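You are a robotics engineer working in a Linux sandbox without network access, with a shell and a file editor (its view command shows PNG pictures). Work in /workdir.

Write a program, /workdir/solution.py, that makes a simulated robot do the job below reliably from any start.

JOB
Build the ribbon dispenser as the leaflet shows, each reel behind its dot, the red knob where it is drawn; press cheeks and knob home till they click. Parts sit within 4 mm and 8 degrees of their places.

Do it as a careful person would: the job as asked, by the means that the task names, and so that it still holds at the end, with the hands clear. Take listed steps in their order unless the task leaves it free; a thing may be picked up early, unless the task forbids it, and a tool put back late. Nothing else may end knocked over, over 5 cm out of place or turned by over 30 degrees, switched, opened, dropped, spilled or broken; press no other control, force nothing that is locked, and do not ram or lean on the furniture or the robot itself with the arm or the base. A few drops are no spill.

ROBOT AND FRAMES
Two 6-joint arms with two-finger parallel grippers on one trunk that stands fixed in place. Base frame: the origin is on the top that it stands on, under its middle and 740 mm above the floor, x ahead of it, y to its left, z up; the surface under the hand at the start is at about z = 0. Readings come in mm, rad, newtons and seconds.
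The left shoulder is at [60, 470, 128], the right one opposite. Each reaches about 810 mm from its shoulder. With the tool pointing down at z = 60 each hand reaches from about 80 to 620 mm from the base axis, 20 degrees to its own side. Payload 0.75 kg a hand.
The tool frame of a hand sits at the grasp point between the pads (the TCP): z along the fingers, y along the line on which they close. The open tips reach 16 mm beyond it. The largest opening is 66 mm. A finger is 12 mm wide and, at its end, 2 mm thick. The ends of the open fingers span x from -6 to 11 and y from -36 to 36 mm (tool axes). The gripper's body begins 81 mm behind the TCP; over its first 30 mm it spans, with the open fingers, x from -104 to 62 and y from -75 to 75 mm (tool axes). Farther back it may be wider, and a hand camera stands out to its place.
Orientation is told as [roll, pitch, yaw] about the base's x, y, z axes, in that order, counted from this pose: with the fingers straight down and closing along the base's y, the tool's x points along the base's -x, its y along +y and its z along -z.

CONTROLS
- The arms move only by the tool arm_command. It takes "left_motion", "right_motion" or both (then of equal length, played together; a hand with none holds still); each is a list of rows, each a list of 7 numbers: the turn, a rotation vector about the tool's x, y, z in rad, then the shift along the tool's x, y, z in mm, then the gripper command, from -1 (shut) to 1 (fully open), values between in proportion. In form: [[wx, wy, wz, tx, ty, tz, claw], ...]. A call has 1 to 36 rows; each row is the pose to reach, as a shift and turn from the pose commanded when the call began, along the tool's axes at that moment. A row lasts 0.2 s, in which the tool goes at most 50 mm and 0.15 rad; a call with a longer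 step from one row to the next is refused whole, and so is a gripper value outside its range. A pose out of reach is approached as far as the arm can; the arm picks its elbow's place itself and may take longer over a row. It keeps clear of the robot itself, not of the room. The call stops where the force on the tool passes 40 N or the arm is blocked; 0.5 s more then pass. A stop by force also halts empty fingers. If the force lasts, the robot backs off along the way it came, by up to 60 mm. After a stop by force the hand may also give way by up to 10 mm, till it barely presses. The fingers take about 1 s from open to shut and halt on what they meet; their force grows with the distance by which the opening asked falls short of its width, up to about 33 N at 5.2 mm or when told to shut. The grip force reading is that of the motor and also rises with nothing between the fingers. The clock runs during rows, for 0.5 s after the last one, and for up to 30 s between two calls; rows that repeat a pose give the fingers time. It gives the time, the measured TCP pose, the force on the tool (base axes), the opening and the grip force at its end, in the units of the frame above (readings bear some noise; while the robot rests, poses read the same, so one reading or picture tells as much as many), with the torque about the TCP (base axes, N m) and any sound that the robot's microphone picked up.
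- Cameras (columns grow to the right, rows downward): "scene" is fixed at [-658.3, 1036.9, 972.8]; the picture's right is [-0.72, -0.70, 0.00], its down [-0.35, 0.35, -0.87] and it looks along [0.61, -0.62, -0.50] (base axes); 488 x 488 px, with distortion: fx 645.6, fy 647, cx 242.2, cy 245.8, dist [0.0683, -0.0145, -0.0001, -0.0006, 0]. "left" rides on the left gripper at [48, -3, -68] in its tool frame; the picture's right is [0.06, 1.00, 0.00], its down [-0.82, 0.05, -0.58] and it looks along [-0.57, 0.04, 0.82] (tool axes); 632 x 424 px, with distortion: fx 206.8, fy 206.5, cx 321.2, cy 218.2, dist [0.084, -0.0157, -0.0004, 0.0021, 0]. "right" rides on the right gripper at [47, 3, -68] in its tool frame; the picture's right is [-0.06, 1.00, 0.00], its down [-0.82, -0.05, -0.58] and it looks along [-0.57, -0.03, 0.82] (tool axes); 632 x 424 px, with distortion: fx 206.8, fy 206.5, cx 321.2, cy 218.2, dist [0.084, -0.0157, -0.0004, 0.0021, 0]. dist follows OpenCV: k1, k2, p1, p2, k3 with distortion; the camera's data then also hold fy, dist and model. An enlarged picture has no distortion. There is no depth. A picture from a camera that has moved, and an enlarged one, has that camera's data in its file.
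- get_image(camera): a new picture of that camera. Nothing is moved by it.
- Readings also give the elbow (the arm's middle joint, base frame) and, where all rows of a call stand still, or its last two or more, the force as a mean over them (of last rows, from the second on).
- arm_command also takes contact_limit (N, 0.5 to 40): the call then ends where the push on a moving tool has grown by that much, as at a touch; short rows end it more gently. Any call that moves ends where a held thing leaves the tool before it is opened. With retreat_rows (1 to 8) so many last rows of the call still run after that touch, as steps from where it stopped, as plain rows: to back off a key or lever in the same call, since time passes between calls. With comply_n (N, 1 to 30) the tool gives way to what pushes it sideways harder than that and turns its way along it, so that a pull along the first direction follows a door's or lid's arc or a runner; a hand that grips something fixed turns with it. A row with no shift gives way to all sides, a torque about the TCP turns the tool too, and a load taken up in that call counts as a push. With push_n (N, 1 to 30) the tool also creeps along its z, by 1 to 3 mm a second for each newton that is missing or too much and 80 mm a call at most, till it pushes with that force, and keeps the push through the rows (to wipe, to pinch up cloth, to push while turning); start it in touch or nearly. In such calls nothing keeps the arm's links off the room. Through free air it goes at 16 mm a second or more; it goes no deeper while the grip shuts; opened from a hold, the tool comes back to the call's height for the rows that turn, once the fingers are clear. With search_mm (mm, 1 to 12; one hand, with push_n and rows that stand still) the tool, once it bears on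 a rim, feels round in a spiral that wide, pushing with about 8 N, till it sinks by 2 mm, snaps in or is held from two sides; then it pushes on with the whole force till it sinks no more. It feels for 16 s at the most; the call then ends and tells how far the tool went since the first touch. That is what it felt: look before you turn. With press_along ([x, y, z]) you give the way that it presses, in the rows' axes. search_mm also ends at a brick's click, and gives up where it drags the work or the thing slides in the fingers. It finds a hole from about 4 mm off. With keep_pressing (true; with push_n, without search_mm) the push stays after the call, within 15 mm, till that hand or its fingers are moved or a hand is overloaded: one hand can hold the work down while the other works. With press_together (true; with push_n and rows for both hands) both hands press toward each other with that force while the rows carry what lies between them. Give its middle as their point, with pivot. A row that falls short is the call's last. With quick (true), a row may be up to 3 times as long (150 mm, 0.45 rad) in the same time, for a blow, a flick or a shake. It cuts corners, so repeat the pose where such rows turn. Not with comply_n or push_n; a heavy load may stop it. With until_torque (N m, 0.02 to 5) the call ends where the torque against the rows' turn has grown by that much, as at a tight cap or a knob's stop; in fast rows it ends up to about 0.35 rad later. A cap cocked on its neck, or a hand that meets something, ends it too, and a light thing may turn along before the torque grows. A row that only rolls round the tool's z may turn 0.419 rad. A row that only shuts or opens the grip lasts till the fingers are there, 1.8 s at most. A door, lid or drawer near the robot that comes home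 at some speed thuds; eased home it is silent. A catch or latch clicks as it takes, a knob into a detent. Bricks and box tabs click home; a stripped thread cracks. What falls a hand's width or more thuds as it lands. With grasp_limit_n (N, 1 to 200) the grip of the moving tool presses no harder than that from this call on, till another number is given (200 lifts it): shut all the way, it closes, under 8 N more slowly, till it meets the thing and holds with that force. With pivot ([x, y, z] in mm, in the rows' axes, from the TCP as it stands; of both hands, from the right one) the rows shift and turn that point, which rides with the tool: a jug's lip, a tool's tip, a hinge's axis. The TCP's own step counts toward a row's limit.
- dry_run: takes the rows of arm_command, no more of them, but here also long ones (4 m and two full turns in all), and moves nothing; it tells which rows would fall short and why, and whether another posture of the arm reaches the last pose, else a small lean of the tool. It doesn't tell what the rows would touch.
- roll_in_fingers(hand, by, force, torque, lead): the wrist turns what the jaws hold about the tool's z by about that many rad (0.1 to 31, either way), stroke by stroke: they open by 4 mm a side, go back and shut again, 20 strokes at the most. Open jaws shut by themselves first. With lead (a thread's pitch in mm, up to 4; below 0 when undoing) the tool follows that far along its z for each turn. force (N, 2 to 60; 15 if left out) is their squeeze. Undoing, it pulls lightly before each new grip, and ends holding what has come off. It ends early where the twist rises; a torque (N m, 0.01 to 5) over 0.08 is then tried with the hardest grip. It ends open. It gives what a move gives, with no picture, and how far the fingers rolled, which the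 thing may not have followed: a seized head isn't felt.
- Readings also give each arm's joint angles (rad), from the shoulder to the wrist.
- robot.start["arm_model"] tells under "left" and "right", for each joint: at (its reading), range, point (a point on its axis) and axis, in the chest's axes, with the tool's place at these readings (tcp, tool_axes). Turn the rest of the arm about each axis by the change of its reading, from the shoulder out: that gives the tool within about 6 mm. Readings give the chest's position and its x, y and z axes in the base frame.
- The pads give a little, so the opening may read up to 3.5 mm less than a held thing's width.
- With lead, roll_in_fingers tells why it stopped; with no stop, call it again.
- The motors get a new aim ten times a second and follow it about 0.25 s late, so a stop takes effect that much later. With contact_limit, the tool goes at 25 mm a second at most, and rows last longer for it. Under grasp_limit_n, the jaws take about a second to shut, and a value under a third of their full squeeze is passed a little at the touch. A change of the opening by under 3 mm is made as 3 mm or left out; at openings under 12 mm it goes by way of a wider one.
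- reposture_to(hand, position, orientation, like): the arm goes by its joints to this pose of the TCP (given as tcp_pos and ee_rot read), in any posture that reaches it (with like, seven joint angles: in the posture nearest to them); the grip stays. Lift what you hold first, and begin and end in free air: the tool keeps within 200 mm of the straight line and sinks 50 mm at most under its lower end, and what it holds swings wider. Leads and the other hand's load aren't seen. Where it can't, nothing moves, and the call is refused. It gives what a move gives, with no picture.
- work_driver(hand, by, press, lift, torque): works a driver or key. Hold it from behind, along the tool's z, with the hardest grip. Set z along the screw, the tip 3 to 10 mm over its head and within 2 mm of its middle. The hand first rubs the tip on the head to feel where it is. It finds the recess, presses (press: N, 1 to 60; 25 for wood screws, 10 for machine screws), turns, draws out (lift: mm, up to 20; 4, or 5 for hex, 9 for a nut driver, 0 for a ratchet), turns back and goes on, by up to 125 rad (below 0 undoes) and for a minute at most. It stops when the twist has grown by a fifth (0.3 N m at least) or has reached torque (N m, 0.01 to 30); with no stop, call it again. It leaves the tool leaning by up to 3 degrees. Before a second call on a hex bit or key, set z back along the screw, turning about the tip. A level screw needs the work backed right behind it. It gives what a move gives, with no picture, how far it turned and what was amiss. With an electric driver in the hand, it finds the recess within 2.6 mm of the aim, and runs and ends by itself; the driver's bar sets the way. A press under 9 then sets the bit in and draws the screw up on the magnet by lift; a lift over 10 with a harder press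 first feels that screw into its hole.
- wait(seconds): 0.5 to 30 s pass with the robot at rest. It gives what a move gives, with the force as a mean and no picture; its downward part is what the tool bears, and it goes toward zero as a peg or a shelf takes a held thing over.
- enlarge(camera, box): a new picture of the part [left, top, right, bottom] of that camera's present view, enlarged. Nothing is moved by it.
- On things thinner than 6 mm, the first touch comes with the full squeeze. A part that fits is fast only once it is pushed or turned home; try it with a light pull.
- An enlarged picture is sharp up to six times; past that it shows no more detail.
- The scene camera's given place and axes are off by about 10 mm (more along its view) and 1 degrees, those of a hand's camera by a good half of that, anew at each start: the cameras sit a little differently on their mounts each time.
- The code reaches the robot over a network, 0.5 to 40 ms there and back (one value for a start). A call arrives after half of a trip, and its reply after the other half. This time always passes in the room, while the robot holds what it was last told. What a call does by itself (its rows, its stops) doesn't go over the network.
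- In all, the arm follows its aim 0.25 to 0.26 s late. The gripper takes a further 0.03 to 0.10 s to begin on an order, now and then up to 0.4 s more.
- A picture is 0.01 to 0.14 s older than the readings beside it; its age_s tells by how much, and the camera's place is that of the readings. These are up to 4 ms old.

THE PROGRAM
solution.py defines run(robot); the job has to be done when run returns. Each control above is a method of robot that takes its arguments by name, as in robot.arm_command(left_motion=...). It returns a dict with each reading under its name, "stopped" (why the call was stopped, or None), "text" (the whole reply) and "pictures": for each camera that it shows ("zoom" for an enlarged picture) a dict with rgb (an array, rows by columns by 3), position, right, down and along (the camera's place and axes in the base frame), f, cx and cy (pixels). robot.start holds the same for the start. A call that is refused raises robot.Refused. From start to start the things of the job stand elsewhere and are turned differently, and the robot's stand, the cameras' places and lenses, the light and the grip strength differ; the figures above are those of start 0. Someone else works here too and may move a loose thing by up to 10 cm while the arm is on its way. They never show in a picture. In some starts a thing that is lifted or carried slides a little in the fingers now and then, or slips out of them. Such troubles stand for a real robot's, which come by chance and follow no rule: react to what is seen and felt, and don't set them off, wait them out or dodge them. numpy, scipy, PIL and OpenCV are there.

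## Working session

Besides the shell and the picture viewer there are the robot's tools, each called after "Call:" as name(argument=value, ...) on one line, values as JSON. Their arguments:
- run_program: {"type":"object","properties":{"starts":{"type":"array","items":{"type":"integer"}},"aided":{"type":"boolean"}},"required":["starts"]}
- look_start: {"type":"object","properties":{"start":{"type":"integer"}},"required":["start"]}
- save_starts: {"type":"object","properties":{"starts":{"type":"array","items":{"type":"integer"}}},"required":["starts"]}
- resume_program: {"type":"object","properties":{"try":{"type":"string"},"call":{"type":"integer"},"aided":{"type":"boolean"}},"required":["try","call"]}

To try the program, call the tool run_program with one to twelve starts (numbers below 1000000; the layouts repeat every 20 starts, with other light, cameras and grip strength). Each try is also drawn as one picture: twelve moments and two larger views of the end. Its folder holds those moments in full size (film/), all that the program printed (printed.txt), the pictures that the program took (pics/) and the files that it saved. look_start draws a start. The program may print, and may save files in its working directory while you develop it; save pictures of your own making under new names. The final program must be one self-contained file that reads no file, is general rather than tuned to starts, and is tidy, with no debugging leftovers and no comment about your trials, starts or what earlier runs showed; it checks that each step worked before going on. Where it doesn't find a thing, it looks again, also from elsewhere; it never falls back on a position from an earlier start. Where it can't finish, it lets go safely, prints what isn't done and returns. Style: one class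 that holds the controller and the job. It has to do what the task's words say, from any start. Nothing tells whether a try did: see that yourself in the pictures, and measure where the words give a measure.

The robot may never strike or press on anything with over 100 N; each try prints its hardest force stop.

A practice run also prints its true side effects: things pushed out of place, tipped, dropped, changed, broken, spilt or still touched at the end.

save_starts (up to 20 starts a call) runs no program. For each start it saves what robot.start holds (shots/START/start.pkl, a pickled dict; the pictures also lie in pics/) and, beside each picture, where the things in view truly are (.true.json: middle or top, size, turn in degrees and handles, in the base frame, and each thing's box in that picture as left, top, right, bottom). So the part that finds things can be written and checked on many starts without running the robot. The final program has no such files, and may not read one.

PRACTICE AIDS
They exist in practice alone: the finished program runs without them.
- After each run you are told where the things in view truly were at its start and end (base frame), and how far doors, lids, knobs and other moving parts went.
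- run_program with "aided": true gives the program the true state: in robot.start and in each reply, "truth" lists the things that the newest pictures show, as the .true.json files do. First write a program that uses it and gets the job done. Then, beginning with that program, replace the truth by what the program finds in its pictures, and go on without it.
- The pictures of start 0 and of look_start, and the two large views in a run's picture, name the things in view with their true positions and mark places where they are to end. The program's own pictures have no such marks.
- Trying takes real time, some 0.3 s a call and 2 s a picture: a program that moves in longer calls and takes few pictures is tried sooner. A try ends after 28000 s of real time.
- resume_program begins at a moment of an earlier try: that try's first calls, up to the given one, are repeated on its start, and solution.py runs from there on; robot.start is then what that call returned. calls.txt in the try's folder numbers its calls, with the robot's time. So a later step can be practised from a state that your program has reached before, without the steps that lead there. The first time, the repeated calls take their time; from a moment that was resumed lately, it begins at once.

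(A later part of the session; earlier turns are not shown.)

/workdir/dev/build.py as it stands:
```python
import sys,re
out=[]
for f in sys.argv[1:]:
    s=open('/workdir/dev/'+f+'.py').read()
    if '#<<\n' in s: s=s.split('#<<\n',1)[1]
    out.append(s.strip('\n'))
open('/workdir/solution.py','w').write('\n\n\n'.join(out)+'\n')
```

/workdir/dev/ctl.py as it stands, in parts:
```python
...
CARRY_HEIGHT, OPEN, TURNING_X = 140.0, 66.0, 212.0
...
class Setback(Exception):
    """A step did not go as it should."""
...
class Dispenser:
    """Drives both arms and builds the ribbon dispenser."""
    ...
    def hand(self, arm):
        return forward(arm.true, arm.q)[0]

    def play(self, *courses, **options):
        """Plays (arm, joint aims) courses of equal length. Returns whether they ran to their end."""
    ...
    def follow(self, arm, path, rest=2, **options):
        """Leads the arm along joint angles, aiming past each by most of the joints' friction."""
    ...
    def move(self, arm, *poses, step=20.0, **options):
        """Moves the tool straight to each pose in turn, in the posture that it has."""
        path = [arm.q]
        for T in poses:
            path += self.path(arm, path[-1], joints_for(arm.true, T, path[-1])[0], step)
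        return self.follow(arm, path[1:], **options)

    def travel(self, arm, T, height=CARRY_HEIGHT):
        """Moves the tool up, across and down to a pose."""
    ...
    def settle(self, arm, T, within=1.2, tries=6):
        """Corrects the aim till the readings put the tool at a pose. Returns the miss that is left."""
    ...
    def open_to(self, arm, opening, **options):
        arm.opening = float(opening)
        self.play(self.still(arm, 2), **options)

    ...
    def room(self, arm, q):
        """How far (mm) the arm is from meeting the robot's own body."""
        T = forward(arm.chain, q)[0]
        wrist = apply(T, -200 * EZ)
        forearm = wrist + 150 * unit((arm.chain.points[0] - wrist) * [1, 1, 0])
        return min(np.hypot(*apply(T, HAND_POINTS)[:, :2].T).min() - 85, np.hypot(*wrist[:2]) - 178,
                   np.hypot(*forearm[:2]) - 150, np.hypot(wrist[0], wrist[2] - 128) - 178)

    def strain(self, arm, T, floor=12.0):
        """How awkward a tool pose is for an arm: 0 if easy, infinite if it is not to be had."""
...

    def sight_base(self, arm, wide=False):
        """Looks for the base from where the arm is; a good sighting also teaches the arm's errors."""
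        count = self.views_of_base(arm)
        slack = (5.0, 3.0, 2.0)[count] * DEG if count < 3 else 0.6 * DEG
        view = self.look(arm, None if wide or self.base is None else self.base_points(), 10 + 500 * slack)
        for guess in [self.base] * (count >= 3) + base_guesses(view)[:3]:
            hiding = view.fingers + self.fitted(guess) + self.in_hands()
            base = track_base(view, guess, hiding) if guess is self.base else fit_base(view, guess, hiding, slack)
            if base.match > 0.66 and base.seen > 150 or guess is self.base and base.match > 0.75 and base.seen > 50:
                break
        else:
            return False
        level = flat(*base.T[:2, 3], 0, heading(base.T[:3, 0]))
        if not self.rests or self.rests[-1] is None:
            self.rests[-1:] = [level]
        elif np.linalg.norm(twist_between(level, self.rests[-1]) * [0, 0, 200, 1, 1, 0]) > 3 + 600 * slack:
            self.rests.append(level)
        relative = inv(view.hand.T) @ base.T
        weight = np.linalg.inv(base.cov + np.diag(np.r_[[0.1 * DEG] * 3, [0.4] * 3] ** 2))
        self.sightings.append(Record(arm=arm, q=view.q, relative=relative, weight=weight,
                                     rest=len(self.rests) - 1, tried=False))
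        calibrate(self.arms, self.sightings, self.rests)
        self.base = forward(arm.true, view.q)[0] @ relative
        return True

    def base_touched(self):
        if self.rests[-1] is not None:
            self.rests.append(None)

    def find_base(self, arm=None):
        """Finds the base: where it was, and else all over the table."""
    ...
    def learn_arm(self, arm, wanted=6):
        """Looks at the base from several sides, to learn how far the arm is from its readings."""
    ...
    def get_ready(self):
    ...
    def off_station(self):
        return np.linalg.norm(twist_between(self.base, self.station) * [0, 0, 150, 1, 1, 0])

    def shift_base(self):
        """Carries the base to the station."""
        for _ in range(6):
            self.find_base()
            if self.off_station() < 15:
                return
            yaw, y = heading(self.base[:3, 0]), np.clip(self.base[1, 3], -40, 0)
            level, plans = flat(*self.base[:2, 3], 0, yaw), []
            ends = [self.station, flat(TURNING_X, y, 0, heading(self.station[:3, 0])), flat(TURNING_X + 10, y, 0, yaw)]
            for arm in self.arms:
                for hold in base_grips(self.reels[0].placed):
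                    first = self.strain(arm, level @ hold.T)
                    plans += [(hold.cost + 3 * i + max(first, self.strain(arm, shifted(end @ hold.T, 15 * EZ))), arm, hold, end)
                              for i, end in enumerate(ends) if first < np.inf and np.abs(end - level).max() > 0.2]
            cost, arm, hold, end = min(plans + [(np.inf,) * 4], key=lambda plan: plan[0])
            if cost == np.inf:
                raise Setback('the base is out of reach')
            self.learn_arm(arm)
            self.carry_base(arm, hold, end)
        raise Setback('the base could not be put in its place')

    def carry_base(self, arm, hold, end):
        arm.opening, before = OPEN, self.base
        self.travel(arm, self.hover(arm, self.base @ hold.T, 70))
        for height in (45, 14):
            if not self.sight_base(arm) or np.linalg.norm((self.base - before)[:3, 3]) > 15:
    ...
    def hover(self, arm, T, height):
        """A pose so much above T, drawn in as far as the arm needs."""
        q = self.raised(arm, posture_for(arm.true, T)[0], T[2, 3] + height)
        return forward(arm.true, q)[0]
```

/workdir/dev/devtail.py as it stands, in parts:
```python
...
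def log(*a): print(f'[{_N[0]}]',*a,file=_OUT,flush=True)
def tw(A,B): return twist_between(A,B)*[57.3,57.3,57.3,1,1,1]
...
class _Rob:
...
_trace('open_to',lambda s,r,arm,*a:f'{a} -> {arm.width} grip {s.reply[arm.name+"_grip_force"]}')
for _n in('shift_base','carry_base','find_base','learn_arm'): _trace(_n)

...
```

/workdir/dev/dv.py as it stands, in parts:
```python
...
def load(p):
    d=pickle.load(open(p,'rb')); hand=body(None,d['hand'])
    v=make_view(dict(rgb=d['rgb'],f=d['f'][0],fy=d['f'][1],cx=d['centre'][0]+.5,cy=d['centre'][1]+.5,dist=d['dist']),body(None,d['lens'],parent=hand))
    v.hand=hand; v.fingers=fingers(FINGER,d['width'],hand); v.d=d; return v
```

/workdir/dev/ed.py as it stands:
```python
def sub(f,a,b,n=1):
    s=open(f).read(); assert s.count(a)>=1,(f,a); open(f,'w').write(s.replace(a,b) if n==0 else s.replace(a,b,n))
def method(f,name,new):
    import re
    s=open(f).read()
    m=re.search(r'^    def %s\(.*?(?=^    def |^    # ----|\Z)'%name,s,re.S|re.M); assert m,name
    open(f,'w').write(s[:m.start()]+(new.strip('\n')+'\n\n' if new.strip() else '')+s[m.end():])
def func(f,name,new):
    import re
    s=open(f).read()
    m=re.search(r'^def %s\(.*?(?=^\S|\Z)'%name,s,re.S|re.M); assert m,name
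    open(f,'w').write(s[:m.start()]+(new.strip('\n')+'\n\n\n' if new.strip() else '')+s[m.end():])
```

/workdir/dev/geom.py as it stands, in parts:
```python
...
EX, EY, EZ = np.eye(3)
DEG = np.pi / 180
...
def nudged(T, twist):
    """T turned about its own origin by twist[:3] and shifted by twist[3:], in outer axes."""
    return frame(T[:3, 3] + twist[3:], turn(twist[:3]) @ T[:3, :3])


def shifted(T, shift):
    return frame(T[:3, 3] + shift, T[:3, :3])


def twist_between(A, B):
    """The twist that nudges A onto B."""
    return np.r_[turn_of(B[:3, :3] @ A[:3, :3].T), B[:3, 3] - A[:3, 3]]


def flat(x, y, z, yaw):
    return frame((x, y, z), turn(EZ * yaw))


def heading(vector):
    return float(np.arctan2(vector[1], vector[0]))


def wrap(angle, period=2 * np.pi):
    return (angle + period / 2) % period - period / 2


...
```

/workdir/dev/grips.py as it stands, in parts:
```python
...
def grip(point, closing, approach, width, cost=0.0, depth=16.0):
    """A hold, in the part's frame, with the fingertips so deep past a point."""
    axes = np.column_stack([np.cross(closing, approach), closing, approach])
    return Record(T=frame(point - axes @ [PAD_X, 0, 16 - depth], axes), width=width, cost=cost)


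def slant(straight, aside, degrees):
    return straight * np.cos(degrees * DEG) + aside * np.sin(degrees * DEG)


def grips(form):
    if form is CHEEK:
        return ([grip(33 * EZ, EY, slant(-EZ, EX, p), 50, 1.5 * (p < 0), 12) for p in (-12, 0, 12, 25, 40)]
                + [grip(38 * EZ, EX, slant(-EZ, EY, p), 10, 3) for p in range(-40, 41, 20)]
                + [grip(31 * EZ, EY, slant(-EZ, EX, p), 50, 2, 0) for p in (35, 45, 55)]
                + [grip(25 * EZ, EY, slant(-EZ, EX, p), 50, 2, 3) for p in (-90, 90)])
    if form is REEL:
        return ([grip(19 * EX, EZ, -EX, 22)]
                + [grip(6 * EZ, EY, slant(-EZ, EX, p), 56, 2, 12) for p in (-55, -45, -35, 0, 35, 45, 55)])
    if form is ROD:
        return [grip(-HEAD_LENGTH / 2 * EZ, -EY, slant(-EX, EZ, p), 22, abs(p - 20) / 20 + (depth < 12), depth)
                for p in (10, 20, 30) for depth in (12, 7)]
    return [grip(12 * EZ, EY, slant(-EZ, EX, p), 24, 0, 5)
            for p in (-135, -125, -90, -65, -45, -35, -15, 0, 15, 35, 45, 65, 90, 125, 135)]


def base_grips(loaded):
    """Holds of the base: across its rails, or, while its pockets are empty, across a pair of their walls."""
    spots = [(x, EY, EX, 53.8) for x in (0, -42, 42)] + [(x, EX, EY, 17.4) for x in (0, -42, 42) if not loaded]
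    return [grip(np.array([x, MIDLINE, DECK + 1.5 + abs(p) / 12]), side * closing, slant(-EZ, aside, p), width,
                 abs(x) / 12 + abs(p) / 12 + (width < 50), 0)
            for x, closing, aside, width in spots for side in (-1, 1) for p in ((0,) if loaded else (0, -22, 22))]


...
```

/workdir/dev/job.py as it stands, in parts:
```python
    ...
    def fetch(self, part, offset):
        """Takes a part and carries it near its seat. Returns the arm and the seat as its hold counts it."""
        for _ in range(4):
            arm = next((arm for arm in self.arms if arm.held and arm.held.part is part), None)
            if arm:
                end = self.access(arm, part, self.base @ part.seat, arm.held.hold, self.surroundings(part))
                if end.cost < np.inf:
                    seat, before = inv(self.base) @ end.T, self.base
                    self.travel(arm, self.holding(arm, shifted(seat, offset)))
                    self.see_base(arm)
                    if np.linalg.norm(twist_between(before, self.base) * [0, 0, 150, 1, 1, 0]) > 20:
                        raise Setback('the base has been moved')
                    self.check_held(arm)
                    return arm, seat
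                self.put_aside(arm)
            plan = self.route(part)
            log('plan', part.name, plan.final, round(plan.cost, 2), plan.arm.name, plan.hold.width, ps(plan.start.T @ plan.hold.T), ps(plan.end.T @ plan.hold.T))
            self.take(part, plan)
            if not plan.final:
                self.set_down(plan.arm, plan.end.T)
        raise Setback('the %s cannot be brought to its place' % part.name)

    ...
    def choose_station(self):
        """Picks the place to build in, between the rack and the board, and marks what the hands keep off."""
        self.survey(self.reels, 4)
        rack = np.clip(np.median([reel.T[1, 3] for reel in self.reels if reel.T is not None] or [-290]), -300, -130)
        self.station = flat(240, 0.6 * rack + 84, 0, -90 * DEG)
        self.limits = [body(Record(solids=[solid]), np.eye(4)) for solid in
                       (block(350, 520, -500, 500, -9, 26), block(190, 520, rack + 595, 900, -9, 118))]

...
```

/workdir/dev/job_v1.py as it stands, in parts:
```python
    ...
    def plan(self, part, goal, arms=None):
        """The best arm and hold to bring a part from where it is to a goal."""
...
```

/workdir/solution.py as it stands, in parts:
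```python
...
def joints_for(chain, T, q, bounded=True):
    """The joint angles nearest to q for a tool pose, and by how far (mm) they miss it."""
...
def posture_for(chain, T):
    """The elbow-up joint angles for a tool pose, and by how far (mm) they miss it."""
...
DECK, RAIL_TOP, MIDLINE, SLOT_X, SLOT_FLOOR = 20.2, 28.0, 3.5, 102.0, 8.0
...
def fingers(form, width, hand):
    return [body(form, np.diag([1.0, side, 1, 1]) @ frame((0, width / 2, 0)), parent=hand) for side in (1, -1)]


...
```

```bash
cd /workdir/dev && for d in ../runs/02[34]_start*; do echo -n "$(basename $d): "; awk '/> carry_base/{c=1} c&&/open_to [a-z]* \(0,\)/{printf "%s/%s ", $4,$7; c=0}' $d/out.txt; echo; done | paste - - - -; python3 - <<'E'
from ed import *
func('grips.py','base_grips','''
def base_grips(loaded):
    """Holds of the base across its rails; they may slant while its pockets are empty."""
    return [grip(np.array([x, MIDLINE, DECK + 1 + abs(p) / 12]), side * EY, slant(-EZ, EX, p), 53.8, abs(x) / 12 + abs(p) / 12, 0)
            for x in (0, -42, 42) for side in (-1, 1) for p in ((0,) if loaded else (0, -22, 22))]
''')
method('ctl.py','shift_base','''
    def shift_base(self):
        """Brings the base to the station. It is too heavy for a hand to carry, so it stays on the table."""
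        for _ in range(6):
            self.find_base()
            if self.off_station() < 15:
                return
            yaw, y = heading(self.base[:3, 0]), np.clip(self.base[1, 3], -40, 0)
            here, plans = level(self.base), []
            ends = [self.station, flat(TURNING_X, y, 0, heading(self.station[:3, 0])), flat(TURNING_X + 10, y, 0, yaw)]
            for arm in self.arms:
                for hold in base_grips(self.reels[0].placed):
                    first = self.strain(arm, here @ hold.T)
                    plans += [(hold.cost + 3 * i + max(first, self.strain(arm, end @ hold.T)), arm, hold, end)
                              for i, end in enumerate(ends) if first < np.inf and apart(end, here) > 15]
            cost, arm, hold, end = min(plans + [(np.inf,) * 4], key=lambda plan: plan[0])
            if cost == np.inf:
                raise Setback('the base is out of reach')
            self.learn_arm(arm)
            if self.grip_base(arm, hold):
                self.slide_base(arm, hold, end)
            self.open_to(arm, OPEN)
            self.move(arm, self.hover(arm, self.hand(arm), 70))
        raise Setback('the base could not be put in its place')
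''')
method('ctl.py','carry_base','''
    def grip_base(self, arm, hold):
        """Takes the base by its rails. Returns whether it has stayed where it was and is in the fingers."""
        arm.opening, before = OPEN, self.base
        self.travel(arm, self.hover(arm, self.base @ hold.T, 70))
        for height in (45, 14, 14):
            if not self.sight_base(arm) or apart(self.base, before) > 20:
                return False
            self.settle(arm, self.hover(arm, self.base @ hold.T, height), 1.2 if height < 20 else 5.0, 3)
        self.move(arm, self.base @ hold.T, step=8)
        self.settle(arm, self.base @ hold.T, 1.0, 3)
        self.base_touched()
        self.open_to(arm, 0)
        return -4 < arm.width - hold.width < 2.5

    def slide_base(self, arm, hold, end):
        """Slides the base to a pose, turning it where there is room. It trails the hand, which goes on by
        what the camera shows to be missing."""
        here, aim = level(self.base), end
        stops = [posture_for(arm.true, end @ hold.T)[0]]
        if abs(wrap(heading(end[:3, 0]) - heading(here[:3, 0]))) > 20 * DEG:
            stops[:0] = [joints_for(arm.true, shifted(T, (TURNING_X - T[0, 3]) * EX) @ hold.T, q)[0]
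                         for T, q in ((here, arm.q), (end, stops[0]))]
        path = [arm.q]
        for q in stops:
            path += self.path(arm, path[-1], q, 14)
        self.base, went = end, self.follow(arm, path[1:])
        for _ in range(4):
            seen = self.sight_base(arm, wide=True, held=True)
            log('slid', seen, tw(end, self.base), tw(aim @ hold.T, self.hand(arm)), arm.width, arm.force, self.reply[arm.name + '_moment'])
            if not went or not seen or not 5 < apart(end, self.base) < 90:
                break
            aim = nudged(aim, 0.9 * twist_between(level(self.base), end))
            went = self.move(arm, aim @ hold.T, step=8)
        if seen and apart(self.base @ hold.T, self.hand(arm)) < 90:
            self.move(arm, level(self.base) @ hold.T, step=8)
''')
sub('ctl.py',"        return np.linalg.norm(twist_between(self.base, self.station) * [0, 0, 150, 1, 1, 0])","        return apart(self.base, self.station)")
sub('job.py',"if np.linalg.norm(twist_between(before, self.base) * [0, 0, 150, 1, 1, 0]) > 20:","if apart(before, self.base) > 20:")
sub('geom.py',"def wrap(",'''def level(T):
    return flat(*T[:2, 3], 0, heading(T[:3, 0]))


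def apart(A, B):
    """How far (mm) two poses lie apart on the table, a turn counted 150 mm from the middle."""
    return float(np.linalg.norm(twist_between(A, B) * [0, 0, 150, 1, 1, 0]))


def wrap(''')
sub('ctl.py','''    def sight_base(self, arm, wide=False):
        """Looks for the base from where the arm is; a good sighting also teaches the arm's errors."""''','''    def sight_base(self, arm, wide=False, held=False):
        """Looks for the base from where the arm is. Unless the hand holds it, the sighting also teaches
        the arm's errors."""''')
sub('ctl.py','''        level = flat(*base.T[:2, 3], 0, heading(base.T[:3, 0]))
        if not self.rests or self.rests[-1] is None:
            self.rests[-1:] = [level]
        elif np.linalg.norm(twist_between(level, self.rests[-1]) * [0, 0, 200, 1, 1, 0]) > 3 + 600 * slack:
            self.rests.append(level)
''','''        if held:
            self.base = base.T
            return True
        if not self.rests or self.rests[-1] is None:
            self.rests[-1:] = [level(base.T)]
        elif apart(base.T, self.rests[-1]) > 3 + 600 * slack:
            self.rests.append(level(base.T))
''')
sub('devtail.py',"'carry_base',","'grip_base','slide_base',")
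E
cat > e13.py <<'E'
#<<
def run(robot):
    j=Dispenser(_Rob(robot))
    try:
        j.get_ready(); j.choose_station(); n=_N[0]
        if j.off_station()>20: j.shift_base()
        print('calls',_N[0]-n,'off',tw(j.station,j.base)[2:5])
    except Exception as e: log(_tb.format_exc()); print('END',e)
E
python3 build.py geom kin fit shapes find grips ctl job devtail e13; python3 -m pyflakes ../solution.py | grep -v 'imported but\|redefinition'
```

```text
023_start40: right/53.9 	023_start41: right/53.9 	023_start42: left/53.8 	023_start43: right/53.8 
023_start44: left/53.8 	023_start45: right/54.0 	023_start46: right/53.9 	023_start47: right/53.8 
023_start48: right/53.6 	023_start49: right/53.9 right/53.9 	024_start50: right/53.8 	024_start51: right/53.8 
024_start52: left/53.8 	024_start53: left/53.8 	024_start54: right/53.8 	024_start55: left/53.7 left/53.7 
024_start56: left/53.6 	024_start57: right/53.8 	024_start58: right/53.7 right/53.7 	024_start59: right/53.8 
python3.13: No module named pyflakes
```

Call:
run_program(starts=[50,57,59,54], aided=true)

```text
start 50: the program ran to its end; ended at 136 s after 59 calls; force stops 0; side effects: none; picture: runs/028_start50/film.png
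truly, at the start (base frame, mm): dispenser base middle [240.0, -81.0, 14.0], turned 102.0 degrees; satin reel middle [421.0, -318.0, 36.0], turned -180.0 degrees; satin reel middle [421.0, -206.0, 36.0], turned -180.0 degrees; satin reel middle [421.0, -374.0, 36.0], turned -180.0 degrees; satin reel middle [421.0, -262.0, 36.0], turned -180.0 degrees; dispenser rod middle [384.0, 41.0, 27.0], turned 0.0 degrees; end cheek middle [463.0, 20.0, 39.0], turned -90.0 degrees; end cheek middle [463.0, -55.0, 39.0], turned -90.0 degrees; rod knob middle [483.0, 167.0, 19.0], turned -48.0 degrees; parts board middle [430.0, 40.0, 14.0], turned -90.0 degrees; reel rack middle [420.0, -290.0, 8.0], turned -90.0 degrees; dispenser leaflet middle [621.0, -256.0, 133.0], turned -92.0 degrees; teal t-shirt middle [330.0, 423.0, 36.0], its own corners (two of the hem, then the upper outer ends) [[335.0, 344.0, 5.0], [327.0, 416.0, 5.0], [429.0, 472.0, 5.0], [254.0, 368.0, 5.0]], the middle of its top edge [354.0, 507.0, 9.0], 20% lying open; washing tub middle [340.0, 420.0, 35.0], turned 0.0 degrees
truly, at the end (base frame, mm): dispenser base middle [255.0, -91.0, 14.0], turned -90.0 degrees; satin reel middle [421.0, -318.0, 36.0], turned -180.0 degrees; satin reel middle [421.0, -206.0, 36.0], turned -180.0 degrees; satin reel middle [421.0, -262.0, 36.0], turned -180.0 degrees; dispenser rod middle [384.0, 41.0, 27.0], turned 0.0 degrees; end cheek middle [463.0, 20.0, 39.0], turned -90.0 degrees; end cheek middle [463.0, -55.0, 39.0], turned -90.0 degrees; rod knob middle [483.0, 167.0, 19.0], turned -48.0 degrees; teal t-shirt middle [330.0, 423.0, 36.0], its own corners (two of the hem, then the upper outer ends) [[335.0, 344.0, 5.0], [327.0, 416.0, 5.0], [429.0, 472.0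, 5.0], [254.0, 368.0, 5.0]], the middle of its top edge [354.0, 507.0, 9.0], 20% lying open; washing tub middle [340.0, 420.0, 35.0], turned 0.0 degrees; parts board middle [430.0, 40.0, 14.0], turned -90.0 degrees; reel rack middle [420.0, -290.0, 8.0], turned -90.0 degrees; dispenser leaflet middle [621.0, -256.0, 133.0], turned -92.0 degrees
calls 31 off [-0.36  4.78 -0.76]

start 57: the program ran to its end; ended at 140 s after 57 calls; force stops 0; side effects: none; picture: runs/028_start57/film.png
truly, at the start (base frame, mm): dispenser base middle [285.0, -221.0, 14.0], turned 92.0 degrees; satin reel middle [421.0, -268.0, 36.0], turned -180.0 degrees; satin reel middle [421.0, -156.0, 36.0], turned -180.0 degrees; satin reel middle [421.0, -324.0, 36.0], turned -180.0 degrees; satin reel middle [421.0, -212.0, 36.0], turned -180.0 degrees; dispenser rod middle [384.0, 91.0, 27.0], turned 0.0 degrees; end cheek middle [463.0, 70.0, 39.0], turned -90.0 degrees; end cheek middle [463.0, -5.0, 39.0], turned -90.0 degrees; rod knob middle [463.0, 155.0, 19.0], turned 90.0 degrees; parts board middle [430.0, 90.0, 14.0], turned -90.0 degrees; reel rack middle [420.0, -240.0, 8.0], turned -90.0 degrees; dispenser leaflet middle [620.0, -74.0, 133.0], turned -90.0 degrees
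truly, at the end (base frame, mm): dispenser base middle [250.0, -60.0, 14.0], turned -91.0 degrees; satin reel middle [421.0, -268.0, 36.0], turned -180.0 degrees; satin reel middle [421.0, -156.0, 36.0], turned -180.0 degrees; satin reel middle [421.0, -324.0, 36.0], turned -180.0 degrees; satin reel middle [421.0, -212.0, 36.0], turned -180.0 degrees; dispenser rod middle [384.0, 91.0, 27.0], turned 0.0 degrees; end cheek middle [463.0, 70.0, 39.0], turned -90.0 degrees; end cheek middle [463.0, -5.0, 39.0], turned -90.0 degrees; rod knob middle [463.0, 155.0, 19.0], turned 90.0 degrees; teal t-shirt middle [330.0, 473.0, 36.0], its own corners (two of the hem, then the upper outer ends) [[335.0, 394.0, 5.0], [327.0, 466.0, 5.0], [429.0, 522.0, 5.0], [254.0, 418.0, 5.0]], the middle of its top edge [353.0, 557.0, 9.0], 20% lying open; washing tub middle [340.0, 470.0, 35.0], turned 0.0 degrees; parts board middle [430.0, 90.0, 14.0], turned -90.0 degrees; reel rack middle [420.0, -240.0, 8.0], turned -90.0 degrees; dispenser leaflet middle [620.0, -74.0, 133.0], turned -90.0 degrees
calls 25 off [-1.21  3.46  0.42]

start 59: the program ran to its end; ended at 137 s after 59 calls; force stops 0; side effects: none; picture: runs/028_start59/film.png
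truly, at the start (base frame, mm): dispenser base middle [234.0, -258.0, 14.0], turned 2.0 degrees; satin reel middle [421.0, -318.0, 36.0], turned 180.0 degrees; satin reel middle [421.0, -206.0, 36.0], turned 180.0 degrees; satin reel middle [421.0, -374.0, 36.0], turned 180.0 degrees; satin reel middle [421.0, -262.0, 36.0], turned 180.0 degrees; dispenser rod middle [374.0, 33.0, 27.0], turned 0.0 degrees; end cheek middle [453.0, 12.0, 39.0], turned -90.0 degrees; end cheek middle [453.0, -63.0, 39.0], turned -90.0 degrees; rod knob middle [471.0, 135.0, 19.0], turned -29.0 degrees; parts board middle [420.0, 32.0, 14.0], turned -90.0 degrees; reel rack middle [420.0, -290.0, 8.0], turned -90.0 degrees; dispenser leaflet middle [623.0, -153.0, 133.0], turned -89.0 degrees; checked napkin middle [309.0, -734.0, 20.0], its own corners [[237.0, -685.0, 1.0], [278.0, -793.0, 1.0], [277.0, -770.0, 38.0], [365.0, -613.0, 3.0]], 22% lying open
truly, at the end (base frame, mm): dispenser base middle [235.0, -90.0, 14.0], turned -89.0 degrees; satin reel middle [421.0, -318.0, 36.0], turned 180.0 degrees; satin reel middle [421.0, -206.0, 36.0], turned 180.0 degrees; satin reel middle [421.0, -374.0, 36.0], turned 180.0 degrees; satin reel middle [421.0, -262.0, 36.0], turned 180.0 degrees; dispenser rod middle [374.0, 33.0, 27.0], turned 0.0 degrees; end cheek middle [453.0, 12.0, 39.0], turned -90.0 degrees; end cheek middle [453.0, -63.0, 39.0], turned -90.0 degrees; rod knob middle [471.0, 135.0, 19.0], turned -29.0 degrees; teal t-shirt middle [331.0, 423.0, 36.0], its own corners (two of the hem, then the upper outer ends) [[335.0, 344.0, 5.0], [327.0, 416.0, 5.0], [429.0, 472.0, 5.0], [254.0, 368.0, 5.0]], the middle of its top edge [354.0, 507.0, 9.0], 20% lying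 open; washing tub middle [340.0, 420.0, 35.0], turned 0.0 degrees; parts board middle [420.0, 32.0, 14.0], turned -90.0 degrees; reel rack middle [420.0, -290.0, 8.0], turned -90.0 degrees; dispenser leaflet middle [623.0, -153.0, 133.0], turned -89.0 degrees
calls 27 off [0.46 1.04 0.4 ]

start 54: the program ran to its end; ended at 101 s after 51 calls; force stops 0; side effects: none; picture: runs/028_start54/film.png
truly, at the start (base frame, mm): dispenser base middle [244.0, -75.0, 14.0], turned -104.0 degrees; satin reel middle [421.0, -318.0, 36.0], turned 180.0 degrees; satin reel middle [421.0, -206.0, 36.0], turned 180.0 degrees; satin reel middle [421.0, -374.0, 36.0], turned 180.0 degrees; satin reel middle [421.0, -262.0, 36.0], turned 180.0 degrees; dispenser rod middle [384.0, 41.0, 27.0], turned 0.0 degrees; end cheek middle [463.0, 20.0, 39.0], turned -90.0 degrees; end cheek middle [463.0, -55.0, 39.0], turned -90.0 degrees; rod knob middle [461.0, 173.0, 19.0], turned -129.0 degrees; parts board middle [430.0, 40.0, 14.0], turned -90.0 degrees; dispenser leaflet middle [618.0, -81.0, 133.0], turned -91.0 degrees; reel rack middle [420.0, -290.0, 8.0], turned -90.0 degrees; teal t-shirt middle [331.0, 423.0, 36.0], its own corners (two of the hem, then the upper outer ends) [[335.0, 344.0, 5.0], [327.0, 416.0, 5.0], [429.0, 472.0, 5.0], [254.0, 368.0, 5.0]], the middle of its top edge [354.0, 507.0, 9.0], 20% lying open; washing tub middle [340.0, 420.0, 35.0], turned 0.0 degrees
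truly, at the end (base frame, mm): dispenser base middle [244.0, -90.0, 14.0], turned -90.0 degrees; satin reel middle [421.0, -318.0, 36.0], turned 180.0 degrees; satin reel middle [421.0, -206.0, 36.0], turned 180.0 degrees; satin reel middle [421.0, -374.0, 36.0], turned 180.0 degrees; satin reel middle [421.0, -262.0, 36.0], turned 180.0 degrees; dispenser rod middle [384.0, 41.0, 27.0], turned 0.0 degrees; end cheek middle [463.0, 20.0, 39.0], turned -90.0 degrees; end cheek middle [463.0, -55.0, 39.0], turned -90.0 degrees; rod knob middle [461.0, 173.0, 19.0], turned -129.0 degrees; teal t-shirt middle [331.0, 423.0, 36.0], its own corners (two of the hem, then the upper outer ends) [[335.0, 344.0, 5.0], [327.0, 416.0, 5.0], [429.0, 472.0, 5.0], [254.0, 368.0, 5.0]], the middle of its top edge [354.0, 507.0, 9.0], 20% lying open; washing tub middle [340.0, 420.0, 35.0], turned 0.0 degrees; parts board middle [430.0, 40.0, 14.0], turned -90.0 degrees; reel rack middle [420.0, -290.0, 8.0], turned -90.0 degrees; dispenser leaflet middle [618.0, -81.0, 133.0], turned -91.0 degrees
calls 25 off [ 0.3  -0.62  0.53]
```

```bash
cd /workdir/dev && for s in 50 57 59 54; do echo == $s; awk '/> grip_base/{f=1} f' ../runs/028_start$s/out.txt | grep 'slid \|sight_base\|open_to\|>>' | sed 's/ rest .*misfit/ mis/; s/ off .*//; s/  */ /g; s/\[ /[/g' | cut -c1-190; done; python3 - <<'E'
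import pickle,numpy as np
np.set_printoptions(precision=1,suppress=True,linewidth=200)
f=open('/workdir/runs/028_start50/play.pkl','rb')
try:
    while 1:
        d=pickle.load(f)
        if d['n']>38: print(d['n'],d['who'],len(d['course']),d['force'],d['hand'][:3,3])
except EOFError: pass
E
```

```text
== 50
[33] < sight_base right True (230.3,-78.2,0.2) z[0. -0. 1.] yaw 101.8 mis 0.8
[35] < sight_base right True (230.0,-78.4,0.1) z[0. -0. 1.] yaw 101.8 mis 1.0
[39] < sight_base right True (230.3,-78.0,-0.0) z[0. -0. 1.] yaw 101.8 mis 0.4
[45] < open_to right (0,) -> 53.8 grip 32.4
[49] < sight_base right True (222.1,-84.9,0.4) z[0. -0. 1.] yaw -113.4 mis 0.4
[49] slid True [0.01 0.09 -23.42 -17.86 2.82 0.44] [-0.29 1.64 -1.26 -17.44 2.2 2.23] 62.8 [-9.7 -5. 9.3] [-0.15, -0.11, -0.93]
[51] < sight_base right True (244.3,-88.6,0.4) z[0. -0. 1.] yaw -91.4 mis 0.4
[51] slid True [0.08 0.18 -1.36 4.28 -0.9 0.41] [-0.42 1.36 -1.82 -11.03 1.63 1.62] 61.6 [-6.4 -2.1 6.6] [-0.25, 0.22, -0.82]
[53] < sight_base right True (244.8,-88.5,0.0) z[0. -0. 1.] yaw -90.9 mis 0.4
[53] slid True [0.15 0.14 -0.86 4.77 -0.75 0.05] [-0.06 1.3 -2.72 -6.66 0.83 1.25] 61.6 [-4.4 -3.3 8.2] [-0.39, 0.38, -1.12]
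[55] < sight_base right True (244.8,-88.3,0.2) z[0. -0. 1.] yaw -90.4 mis 0.4
[55] slid True [0.1 0.2 -0.36 4.79 -0.58 0.22] [0.17 1.11 -3.15 -2.34 0.3 1.35] 61.6 [-2.4 1.6 2.8] [-0.28, 0.44, -1.16]
[57] < open_to right (66.0,) -> 65.8 grip 0.1
[59] < sight_base right True (244.8,-88.5,0.2) z[0.01 0. 1. ] yaw -90.4 mis 1.3
== 57
[38] < sight_base right True (279.7,-216.4,0.1) z[-0.01 -0. 1. ] yaw 92.6 mis 1.9
[40] < sight_base right True (279.7,-216.6,-0.2) z[-0. -0. 1.] yaw 92.6 mis 1.4
[42] < sight_base right True (280.0,-216.6,0.1) z[-0. -0. 1.] yaw 92.6 mis 0.6
[45] < open_to right (0,) -> 53.8 grip 33.0
[49] < sight_base right True (227.4,-55.6,0.6) z[0.01 -0. 1. ] yaw -107.3 mis 0.6
[49] slid True [-0.03 0.51 -17.28 -12.56 0.5 0.58] [-1.6 0.97 -0.71 -12.87 -2.18 -0.21] 59.8 [-8.8 -7.6 5.8] [-0.07, -0.23, -0.7]
[51] < sight_base right True (242.7,-55.9,0.6) z[0.01 -0. 1. ] yaw -92.3 mis 0.6
[51] slid True [0.07 0.46 -2.26 2.72 0.24 0.57] [-1.25 0.93 -1.59 -7.99 -1.76 -0.02] 59.5 [-6.5 -4.9 7.4] [-0.32, 0.24, -0.82]
[53] < sight_base right True (243.6,-55.6,0.5) z[0.01 -0. 1. ] yaw -91.1 mis 0.6
[53] slid True [0.09 0.5 -1.1 3.63 0.56 0.5 ] [-0.73 0.78 -2.49 -4.55 -1.36 -0.15] 59.5 [-2.7 -0.8 6.2] [-0.33, 0.42, -1.06]
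[55] < open_to right (66.0,) -> 65.8 grip 0.1
[57] < sight_base right True (243.5,-55.7,0.2) z[0.01 -0. 1. ] yaw -91.2 mis 3.4
== 59
[36] < sight_base right True (238.2,-261.9,0.2) z[-0. 0. 1.] yaw 0.6 mis 0.9
[38] < sight_base right True (238.4,-262.1,0.1) z[-0. -0. 1.] yaw 0.7 mis 1.0
[41] < sight_base right True (238.4,-262.1,-0.0) z[-0. 0. 1.] yaw 0.7 mis 0.5
[46] < open_to right (0,) -> 53.8 grip 26.1
[49] < sight_base right True (235.8,-107.6,1.1) z[0. -0.01 1. ] yaw -78.3 mis 0.5
[49] slid True [0.5 0.07 11.74 -4.22 -13.57 1.11] [-0.92 0.39 1.53 -6.21 -2.09 0.45] 56.8 [-6.2 -8.4 7.4] [-0.03, -0.38, 0.27]
[51] < sight_base right True (237.7,-103.1,1.0) z[0. -0.01 1. ] yaw -82.0 mis 0.5
[51] slid True [0.47 0.05 8.02 -2.3 -9.05 1.01] [-2.04 0.59 3.58 -7.57 -7.17 0.41] 58.9 [-7.1 -15.4 16.1] [-0.15, 0.12, 1.16]
[53] < sight_base right True (239.6,-96.6,1.0) z[0. -0.01 1. ] yaw -87.0 mis 0.5
[53] slid True [0.45 0.01 2.99 -0.35 -2.57 1.05] [-2.05 0.64 3.48 -6.41 -8.52 0.59] 60.0 [-7.1 -17. 17.5] [-0.16, 0.24, 1.22]
[55] < sight_base right True (241.2,-93.6,0.9) z[0. -0.01 1. ] yaw -89.3 mis 0.5
[55] slid True [0.43 0.04 0.74 1.23 0.43 0.94] [-2.06 0.66 3.53 -4.58 -7.57 0.52] 60.2 [-5.2 -15.1 14.3] [-0.17, 0.14, 1.28]
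[57] < open_to right (66.0,) -> 65.7 grip 0.0
[59] < sight_base right True (241.0,-93.7,0.1) z[0. -0.01 1. ] yaw -89.5 mis 3.0
== 54
[30] < sight_base right True (238.8,-71.9,-0.0) z[-0. 0. 1.] yaw -103.3 mis 0.4
[32] < sight_base right True (239.1,-72.0,-0.0) z[-0. 0. 1.] yaw -103.3 mis 0.4
[34] < sight_base right True (238.8,-71.8,0.1) z[-0. 0. 1.] yaw -103.3 mis 0.3
[41] < open_to right (0,) -> 53.8 grip 33.0
[43] < sight_base right True (238.8,-78.0,0.2) z[-0. 0. 1.] yaw -96.7 mis 0.3
[43] slid True [-0.04 -0.11 -6.69 -1.22 8.78 0.15] [0.81 0.13 -0.84 -1.48 5.56 -0.26] 55.0 [-1. 5.5 -0.6] [-0.01, 0.21, -0.57]
[45] < sight_base right True (238.8,-83.8,0.3) z[-0. 0. 1.] yaw -91.6 mis 0.3
[45] slid True [-0.03 -0.14 -1.55 -1.22 3.05 0.25] [1.15 0.26 -0.74 -2.26 6.97 -0.01] 55.4 [0.1 6.7 0.1] [-0.08, 0.27, -0.51]
[47] < sight_base right True (239.3,-86.1,0.1) z[-0. -0. 1.] yaw -89.7 mis 0.3
[47] slid True [0. -0.11 0.3 -0.69 0.65 0.11] [1.06 0.22 -0.51 -2.7 7.25 -0.04] 55.4 [0.5 7.7 0.3] [-0.08, 0.17, -0.48]
[49] < open_to right (66.0,) -> 65.9 grip 0.0
[51] < sight_base right True (239.4,-86.3,0.1) z[-0. 0. 1.] yaw -89.7 mis 0.1
40 settle 4 [ 0.2  1.7 -0.3] [227.6 -82.8  49.9]
41 settle 4 [ 0.7 -0.3  0.5] [228.2 -82.9  50. ]
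42 settle 4 [ 0.7  0.6 -0.3] [227.3 -81.2  51.2]
43 move 6 [-0.4  0.1 -0.3] [228.4 -81.6  39.5]
44 settle 4 [-0.3  0.5 -0.8] [227.6 -81.8  37.8]
45 g 2 [ 0.  -0.5  1.2] [227.7 -81.6  37.8]
48 slide_base 99 [-9.7 -5.   9.3] [225.8 -83.   39.3]
50 move 27 [-6.4 -2.1  6.6] [247.1 -84.7  38.6]
52 move 7 [-4.4 -3.3  8.2] [247.5 -84.7  38.6]
54 move 7 [-2.4  1.6  2.8] [247.6 -84.6  38.5]
56 move 23 [-0.1 -0.9  1.6] [248.4 -85.4  38.2]
57 g 2 [ 0.3 -2.   0.1] [248.6 -85.9  38.3]
58 move 8 [ 0.2  0.4 -0.8] [247.4 -87.2 104.7]
```

```bash
cd /workdir/dev && python3 - <<'E'
import re,glob,numpy as np
for d in sorted(glob.glob('/workdir/runs/02[34]_start*')):
    out=[]
    for l in open(d+'/out.txt'):
        m=re.match(r'\[(\d+)\] held ([a-z ]+) ([\d.]+) \[(.*?)\]',l)
        if m:
            t=np.array(m.group(4).split(),float)
            if np.linalg.norm(t[:3])>4 or np.linalg.norm(t[3:])>2.5 or float(m.group(3))<0.6: out.append(f'{m.group(1)}:{m.group(2).replace(" ","")}({m.group(3)}) r{t[1]:.0f} x{t[3]:.0f} z{t[5]:.0f}')
        m=re.match(r'\[(\d+)\]   !! (fit_[a-z]+) .*slipped',l)
        if m: out.append('DROP '+m.group(2)+'@'+m.group(1))
    print(d[-2:],'; '.join(out)[:330])
E
```

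```text
40 
41 142:purplecheek(0.81) r12 x3 z-7; 145:purplecheek(0.96) r4 x2 z-1
42 227:tealreel(0.95) r0 x1 z4; 467:knob(0.93) r-17 x-2 z-1
43 179:purplecheek(0.94) r16 x2 z-10; 182:purplecheek(0.9) r-5 x-2 z1; 185:purplecheek(0.96) r-5 x-0 z2; 216:purplecheek(0.96) r-0 x-2 z-2
44 91:pinkcheek(0.92) r-1 x-0 z5; 261:tealreel(0.92) r2 x-0 z7
45 
46 83:pinkcheek(0.96) r0 x2 z-1; 177:pinkreel(0.93) r4 x-0 z7; 375:knob(0.92) r1 x-0 z3
47 99:pinkcheek(0.94) r1 x3 z-1; 153:purplecheek(0.94) r-2 x-0 z3; DROP fit_knob@385
48 
49 147:pinkcheek(0.95) r5 x2 z-1; 156:pinkcheek(0.92) r26 x8 z-10; 174:pinkcheek(0.75) r25 x1 z-10; 282:pinkcheek(0.95) r-10 x-5 z4; 300:pinkcheek(0.85) r-1 x-7 z-1; 393:yellowreel(0.92) r3 x-1 z6
50 
51 
52 150:purplecheek(0.9) r-0 x-1 z-3
53 DROP fit_knob@402; 425:knob(0.92) r-0 x0 z3
54 204:tealreel(0.92) r0 x-1 z6; DROP fit_knob@349
55 
56 96:pinkcheek(0.9) r-4 x-1 z-1; 219:yellowreel(0.93) r-0 x-0 z4
57 
58 115:pinkcheek(0.95) r7 x3 z-3; 133:pinkcheek(0.95) r11 x4 z-4; 174:pinkcheek(0.88) r1 x-3 z-4; 192:pinkcheek(0.91) r1 x-2 z-3; 234:purplecheek(0.96) r-0 x-1 z-3; 463:rod(0.91) r1 x2 z-2
59 
```

```bash
cd /workdir/dev && python3 - <<'E'
from ed import *
sub('grips.py',"24, 0, 5)\n","24, 0, 8 - abs(p) / 40)\n")
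E
for s in 50 52 58 59; do echo == $s; grep 'plan [a-z]* cheek\|\] felt\|search_mm' ../runs/024_start$s/out.txt | sed "s/  */ /g; s/\[ /[/g; s/>> arm_command {'push_n': 8, 'press_along': //; s/\([0-9]\.[0-9][0-9]\)[0-9]*/\1/g; s/the commanded pose is now the measured one//g" | cut -c1-250; done
```

```text
== 50
[79] plan pink cheek True 0.41 left 50 (460.4,14.9,42.9) z[-0.01 -0.41 -0.91] yaw 89.0 (252.5,15.0,46.0) z[-0.01 -0.42 -0.91] yaw 89.1
[103] [0.76, -0.19, 0.61], 'search_mm': 3} stopped in row 3 (left hand): it sank and bears again, or is held from two sides;  the left tool went since the first touch: [1.0, 0.4, -4.8] | heard: snap | stopped in row 3 (left hand): it sank and bears a
[105] felt [-0.22 -2.46 -0.27 0.97 0.04 1.17] [0.8 -0.7 -0.2]
[109] plan purple cheek True 0.09 right 50 (459.0,-57.5,43.8) z[0.01 0.22 -0.98] yaw -91.4 (248.9,-185.6,45.6) z[0. 0.21 -0.98] yaw -90.9
[133] [0.66, 0.35, 0.65], 'search_mm': 3} stopped in row 3 (right hand): it sank and bears again, or is held from two sides;  the right tool went since the first touch: [-1.6, -2.4, -4.2] | heard: snap | stopped in row 3 (right hand): it sank and bea
[135] felt [1.49 3.85 0.01 -0.6 -0.09 1.2 ] [0.8 -0.5 0.6]
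[221] [-0.03, -0.36, 0.93], 'search_mm': 3} None the right tool went since the first touch: [0.3, 0.7, -0.3]
[223] felt [0.24 -0.15 -0.58 0.49 -0.4 0.24] [-1.5 -2.3 12.1]
== 52
[73] plan pink cheek True 0.0 left 50 (469.3,119.6,37.6) z[0.01 0. -1. ] yaw 91.0 (244.5,68.7,45.5) z[0. 0. -1.] yaw 90.1
[96] [0.42, -0.16, 0.89], 'search_mm': 3} stopped in row 3 (left hand): it sank and bears again, or is held from two sides;  the left tool went since the first touch: [-1.2, 0.7, -9.9] | stopped in row 3 (left hand): it sank and bears again, or is he
[98] felt [1.3 -2.33 -0.22 0.52 -0.18 1.52] [-0.3 0. 5.5]
[124] plan purple cheek True 0.43 left 50 (468.6,45.6,44.0) z[-0. -0.42 -0.91] yaw 90.8 (244.8,-133.4,45.8) z[-0. -0.42 -0.91] yaw 90.1
[149] [0.70, -0.06, 0.70], 'search_mm': 3} None the left tool went since the first touch: [-0.9, 5.4, -2.8]
[151] felt [0.89 -3.1 0.8 0.05 0.68 1.94] [-4.4 -2.1 6.7]
[261] [-0.11, -0.31, 0.94], 'search_mm': 3} None the right tool went since the first touch: [0.4, 0.7, -0.2]
[263] felt [0.01 0.09 0.78 0.61 -0.85 0.42] [0. -3.5 10.2]
== 58
[90] plan pink cheek True 0.0 left 50 (464.5,172.3,38.1) z[-0.04 -0. -1. ] yaw -90.4 (238.0,94.6,45.2) z[-0. 0. -1.] yaw 90.6
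[114] [0.41, -0.23, 0.88], 'search_mm': 3} None the left tool went since the first touch: [-2.0, 3.6, -2.0]
[116] felt [0.6 6.33 0.77 -7.96 -1.4 12.77] [3.4 2.3 6.9]
[132] [0.61, -0.23, 0.75], 'search_mm': 3} None the left tool went since the first touch: [-4.9, 2.5, -2.6]
[134] felt [-0.04 9.29 -1.02 -8.22 -3.96 13.6 ] [3.3 2.7 8.7]
[147] plan pink cheek True 0.38 right 50 (323.0,-40.0,40.9) z[0.42 0. -0.91] yaw 180.0 (237.1,98.5,45.5) z[-0. 0.42 -0.91] yaw -89.3
[173] [0.73, 0.03, 0.67], 'search_mm': 4} None the right tool went since the first touch: [-0.5, -1.1, -4.8]
[175] felt [1.4 1.02 -1.47 -4.03 0.72 2.21] [1.6 1.7 6.1]
[191] [0.74, 0.03, 0.66], 'search_mm': 5} None the right tool went since the first touch: [0.0, -4.7, -3.5]
[193] felt [0.61 1.59 1.62 -1.49 0.24 2.15] [4.5 11.8 3.5]
[214] plan purple cheek True 0.37 left 50 (461.0,91.8,44.7) z[-0.01 -0.42 -0.91] yaw 89.9 (238.0,-120.5,45.5) z[0.01 -0.42 -0.91] yaw 92.2
[233] [0.68, -0.12, 0.71], 'search_mm': 3} None the left tool went since the first touch: [-0.8, 3.4, -3.5]
[235] felt [0.16 -3.54 -1.16 1.37 -0.26 2.01] [2.4 -5. 6.5]
[343] [-0.16, -0.33, 0.92], 'search_mm': 3} stopped in row 3 (right hand): it sank and bears again, or is held from two sides;  the right tool went since the first touch: [-0.8, -3.9, -7.6] | stopped in row 3 (right hand): it sank and bears again, or
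[345] felt [0.47 2.41 0.11 2.03 -0.4 0.78] [0.4 -1. 4. ]
== 59
[81] plan pink cheek True 0.49 left 50 (458.8,7.5,40.7) z[-0.03 -0.41 -0.91] yaw 90.1 (239.7,12.7,45.9) z[0. -0.42 -0.91] yaw 90.5
[106] [0.76, -0.15, 0.62], 'search_mm': 3} stopped in row 3 (left hand): it sank and bears again, or is held from two sides;  the left tool went since the first touch: [-1.5, 1.8, -10.1] | stopped in row 3 (left hand): it sank and bears again, or is 
[108] felt [1.07 -3.43 -0.2 0.64 -0.01 2.41] [-1.3 -1.3 0.3]
[142] plan purple cheek True 0.1 right 50 (459.2,-64.6,40.0) z[-0.03 0.22 -0.97] yaw -90.9 (240.3,-187.7,45.5) z[-0.01 0.21 -0.98] yaw -89.5
[168] [0.70, 0.28, 0.65], 'search_mm': 3} stopped in row 3 (right hand): it sank and bears again, or is held from two sides;  the right tool went since the first touch: [-0.8, -1.3, -6.0] | heard: snap | stopped in row 3 (right hand): it sank and bea
[170] felt [0.36 1.01 0.21 -0.17 0.28 0.98] [0.7 2. 0.2]
[203] [0.06, -0.30, 0.95], 'search_mm': 3} None the right tool went since the first touch: [0.2, 0.6, -0.5]
[205] felt [0.28 0.13 -0.83 0.71 0.18 0.97] [-3. -2.4 9.9]
```

```bash
cd /workdir/dev && ls && cat mk.sh && wc -l geom.py kin.py fit.py shapes.py find.py grips.py ctl.py job.py devtail.py e5.py
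```

```text
bak3
build.py
crop.py
ctl.py
ctl0.py
ctl_v1.py
ctl_v2.py
devtail.py
dv.py
e1.py
e10.py
e11.py
e12.py
e13.py
e2.py
e3.py
e4.py
e5.py
e6.py
e7.py
e8.py
e9.py
ed.py
find.py
fit.py
fk0c.pkl
fk15c.pkl
fk3.pkl
fk3b.pkl
geom.py
grips.py
job.py
job_v1.py
job_v2.py
kin.py
meas.py
mk.sh
mont.py
sb.sh
shapecal.py
shapes.py
sheet.py
show.sh
t1.py
t10.py
t11.py
t12.py
t13.py
t14.py
t15.py
t16.py
t17.py
t18.py
t19.py
t2.py
t20.py
t21.py
t22.py
t23.py
t24.py
t25.py
t26.py
t27.py
t28.py
t29.py
t3.py
t30.py
t31.py
t32.py
t33.py
t34.py
t35.py
t4.py
t5.py
t6.py
t7.py
t8.py
t9.py
viz.py
#!/bin/bash
# mk.sh [statefile] : dev build
cd /workdir/dev
if [ -n "$1" ]; then sed "s#j=Dispenser(_Rob(robot))#j=resumed(robot,'/workdir/runs/$1')#" e5.py > e5r.py; python3 build.py geom kin fit shapes find grips ctl job devtail e5r $2
else python3 build.py geom kin fit shapes find grips ctl job devtail e5; fi
python3 -m pyflakes ../solution.py 2>/dev/null | grep -v 'imported but\|redefinition' | head; python3 -c "import ast;ast.parse(open('../solution.py').read())"
    86 geom.py
    99 kin.py
   320 fit.py
    85 shapes.py
   222 find.py
    62 grips.py
   473 ctl.py
   637 job.py
    85 devtail.py
     7 e5.py
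  2076 total
```

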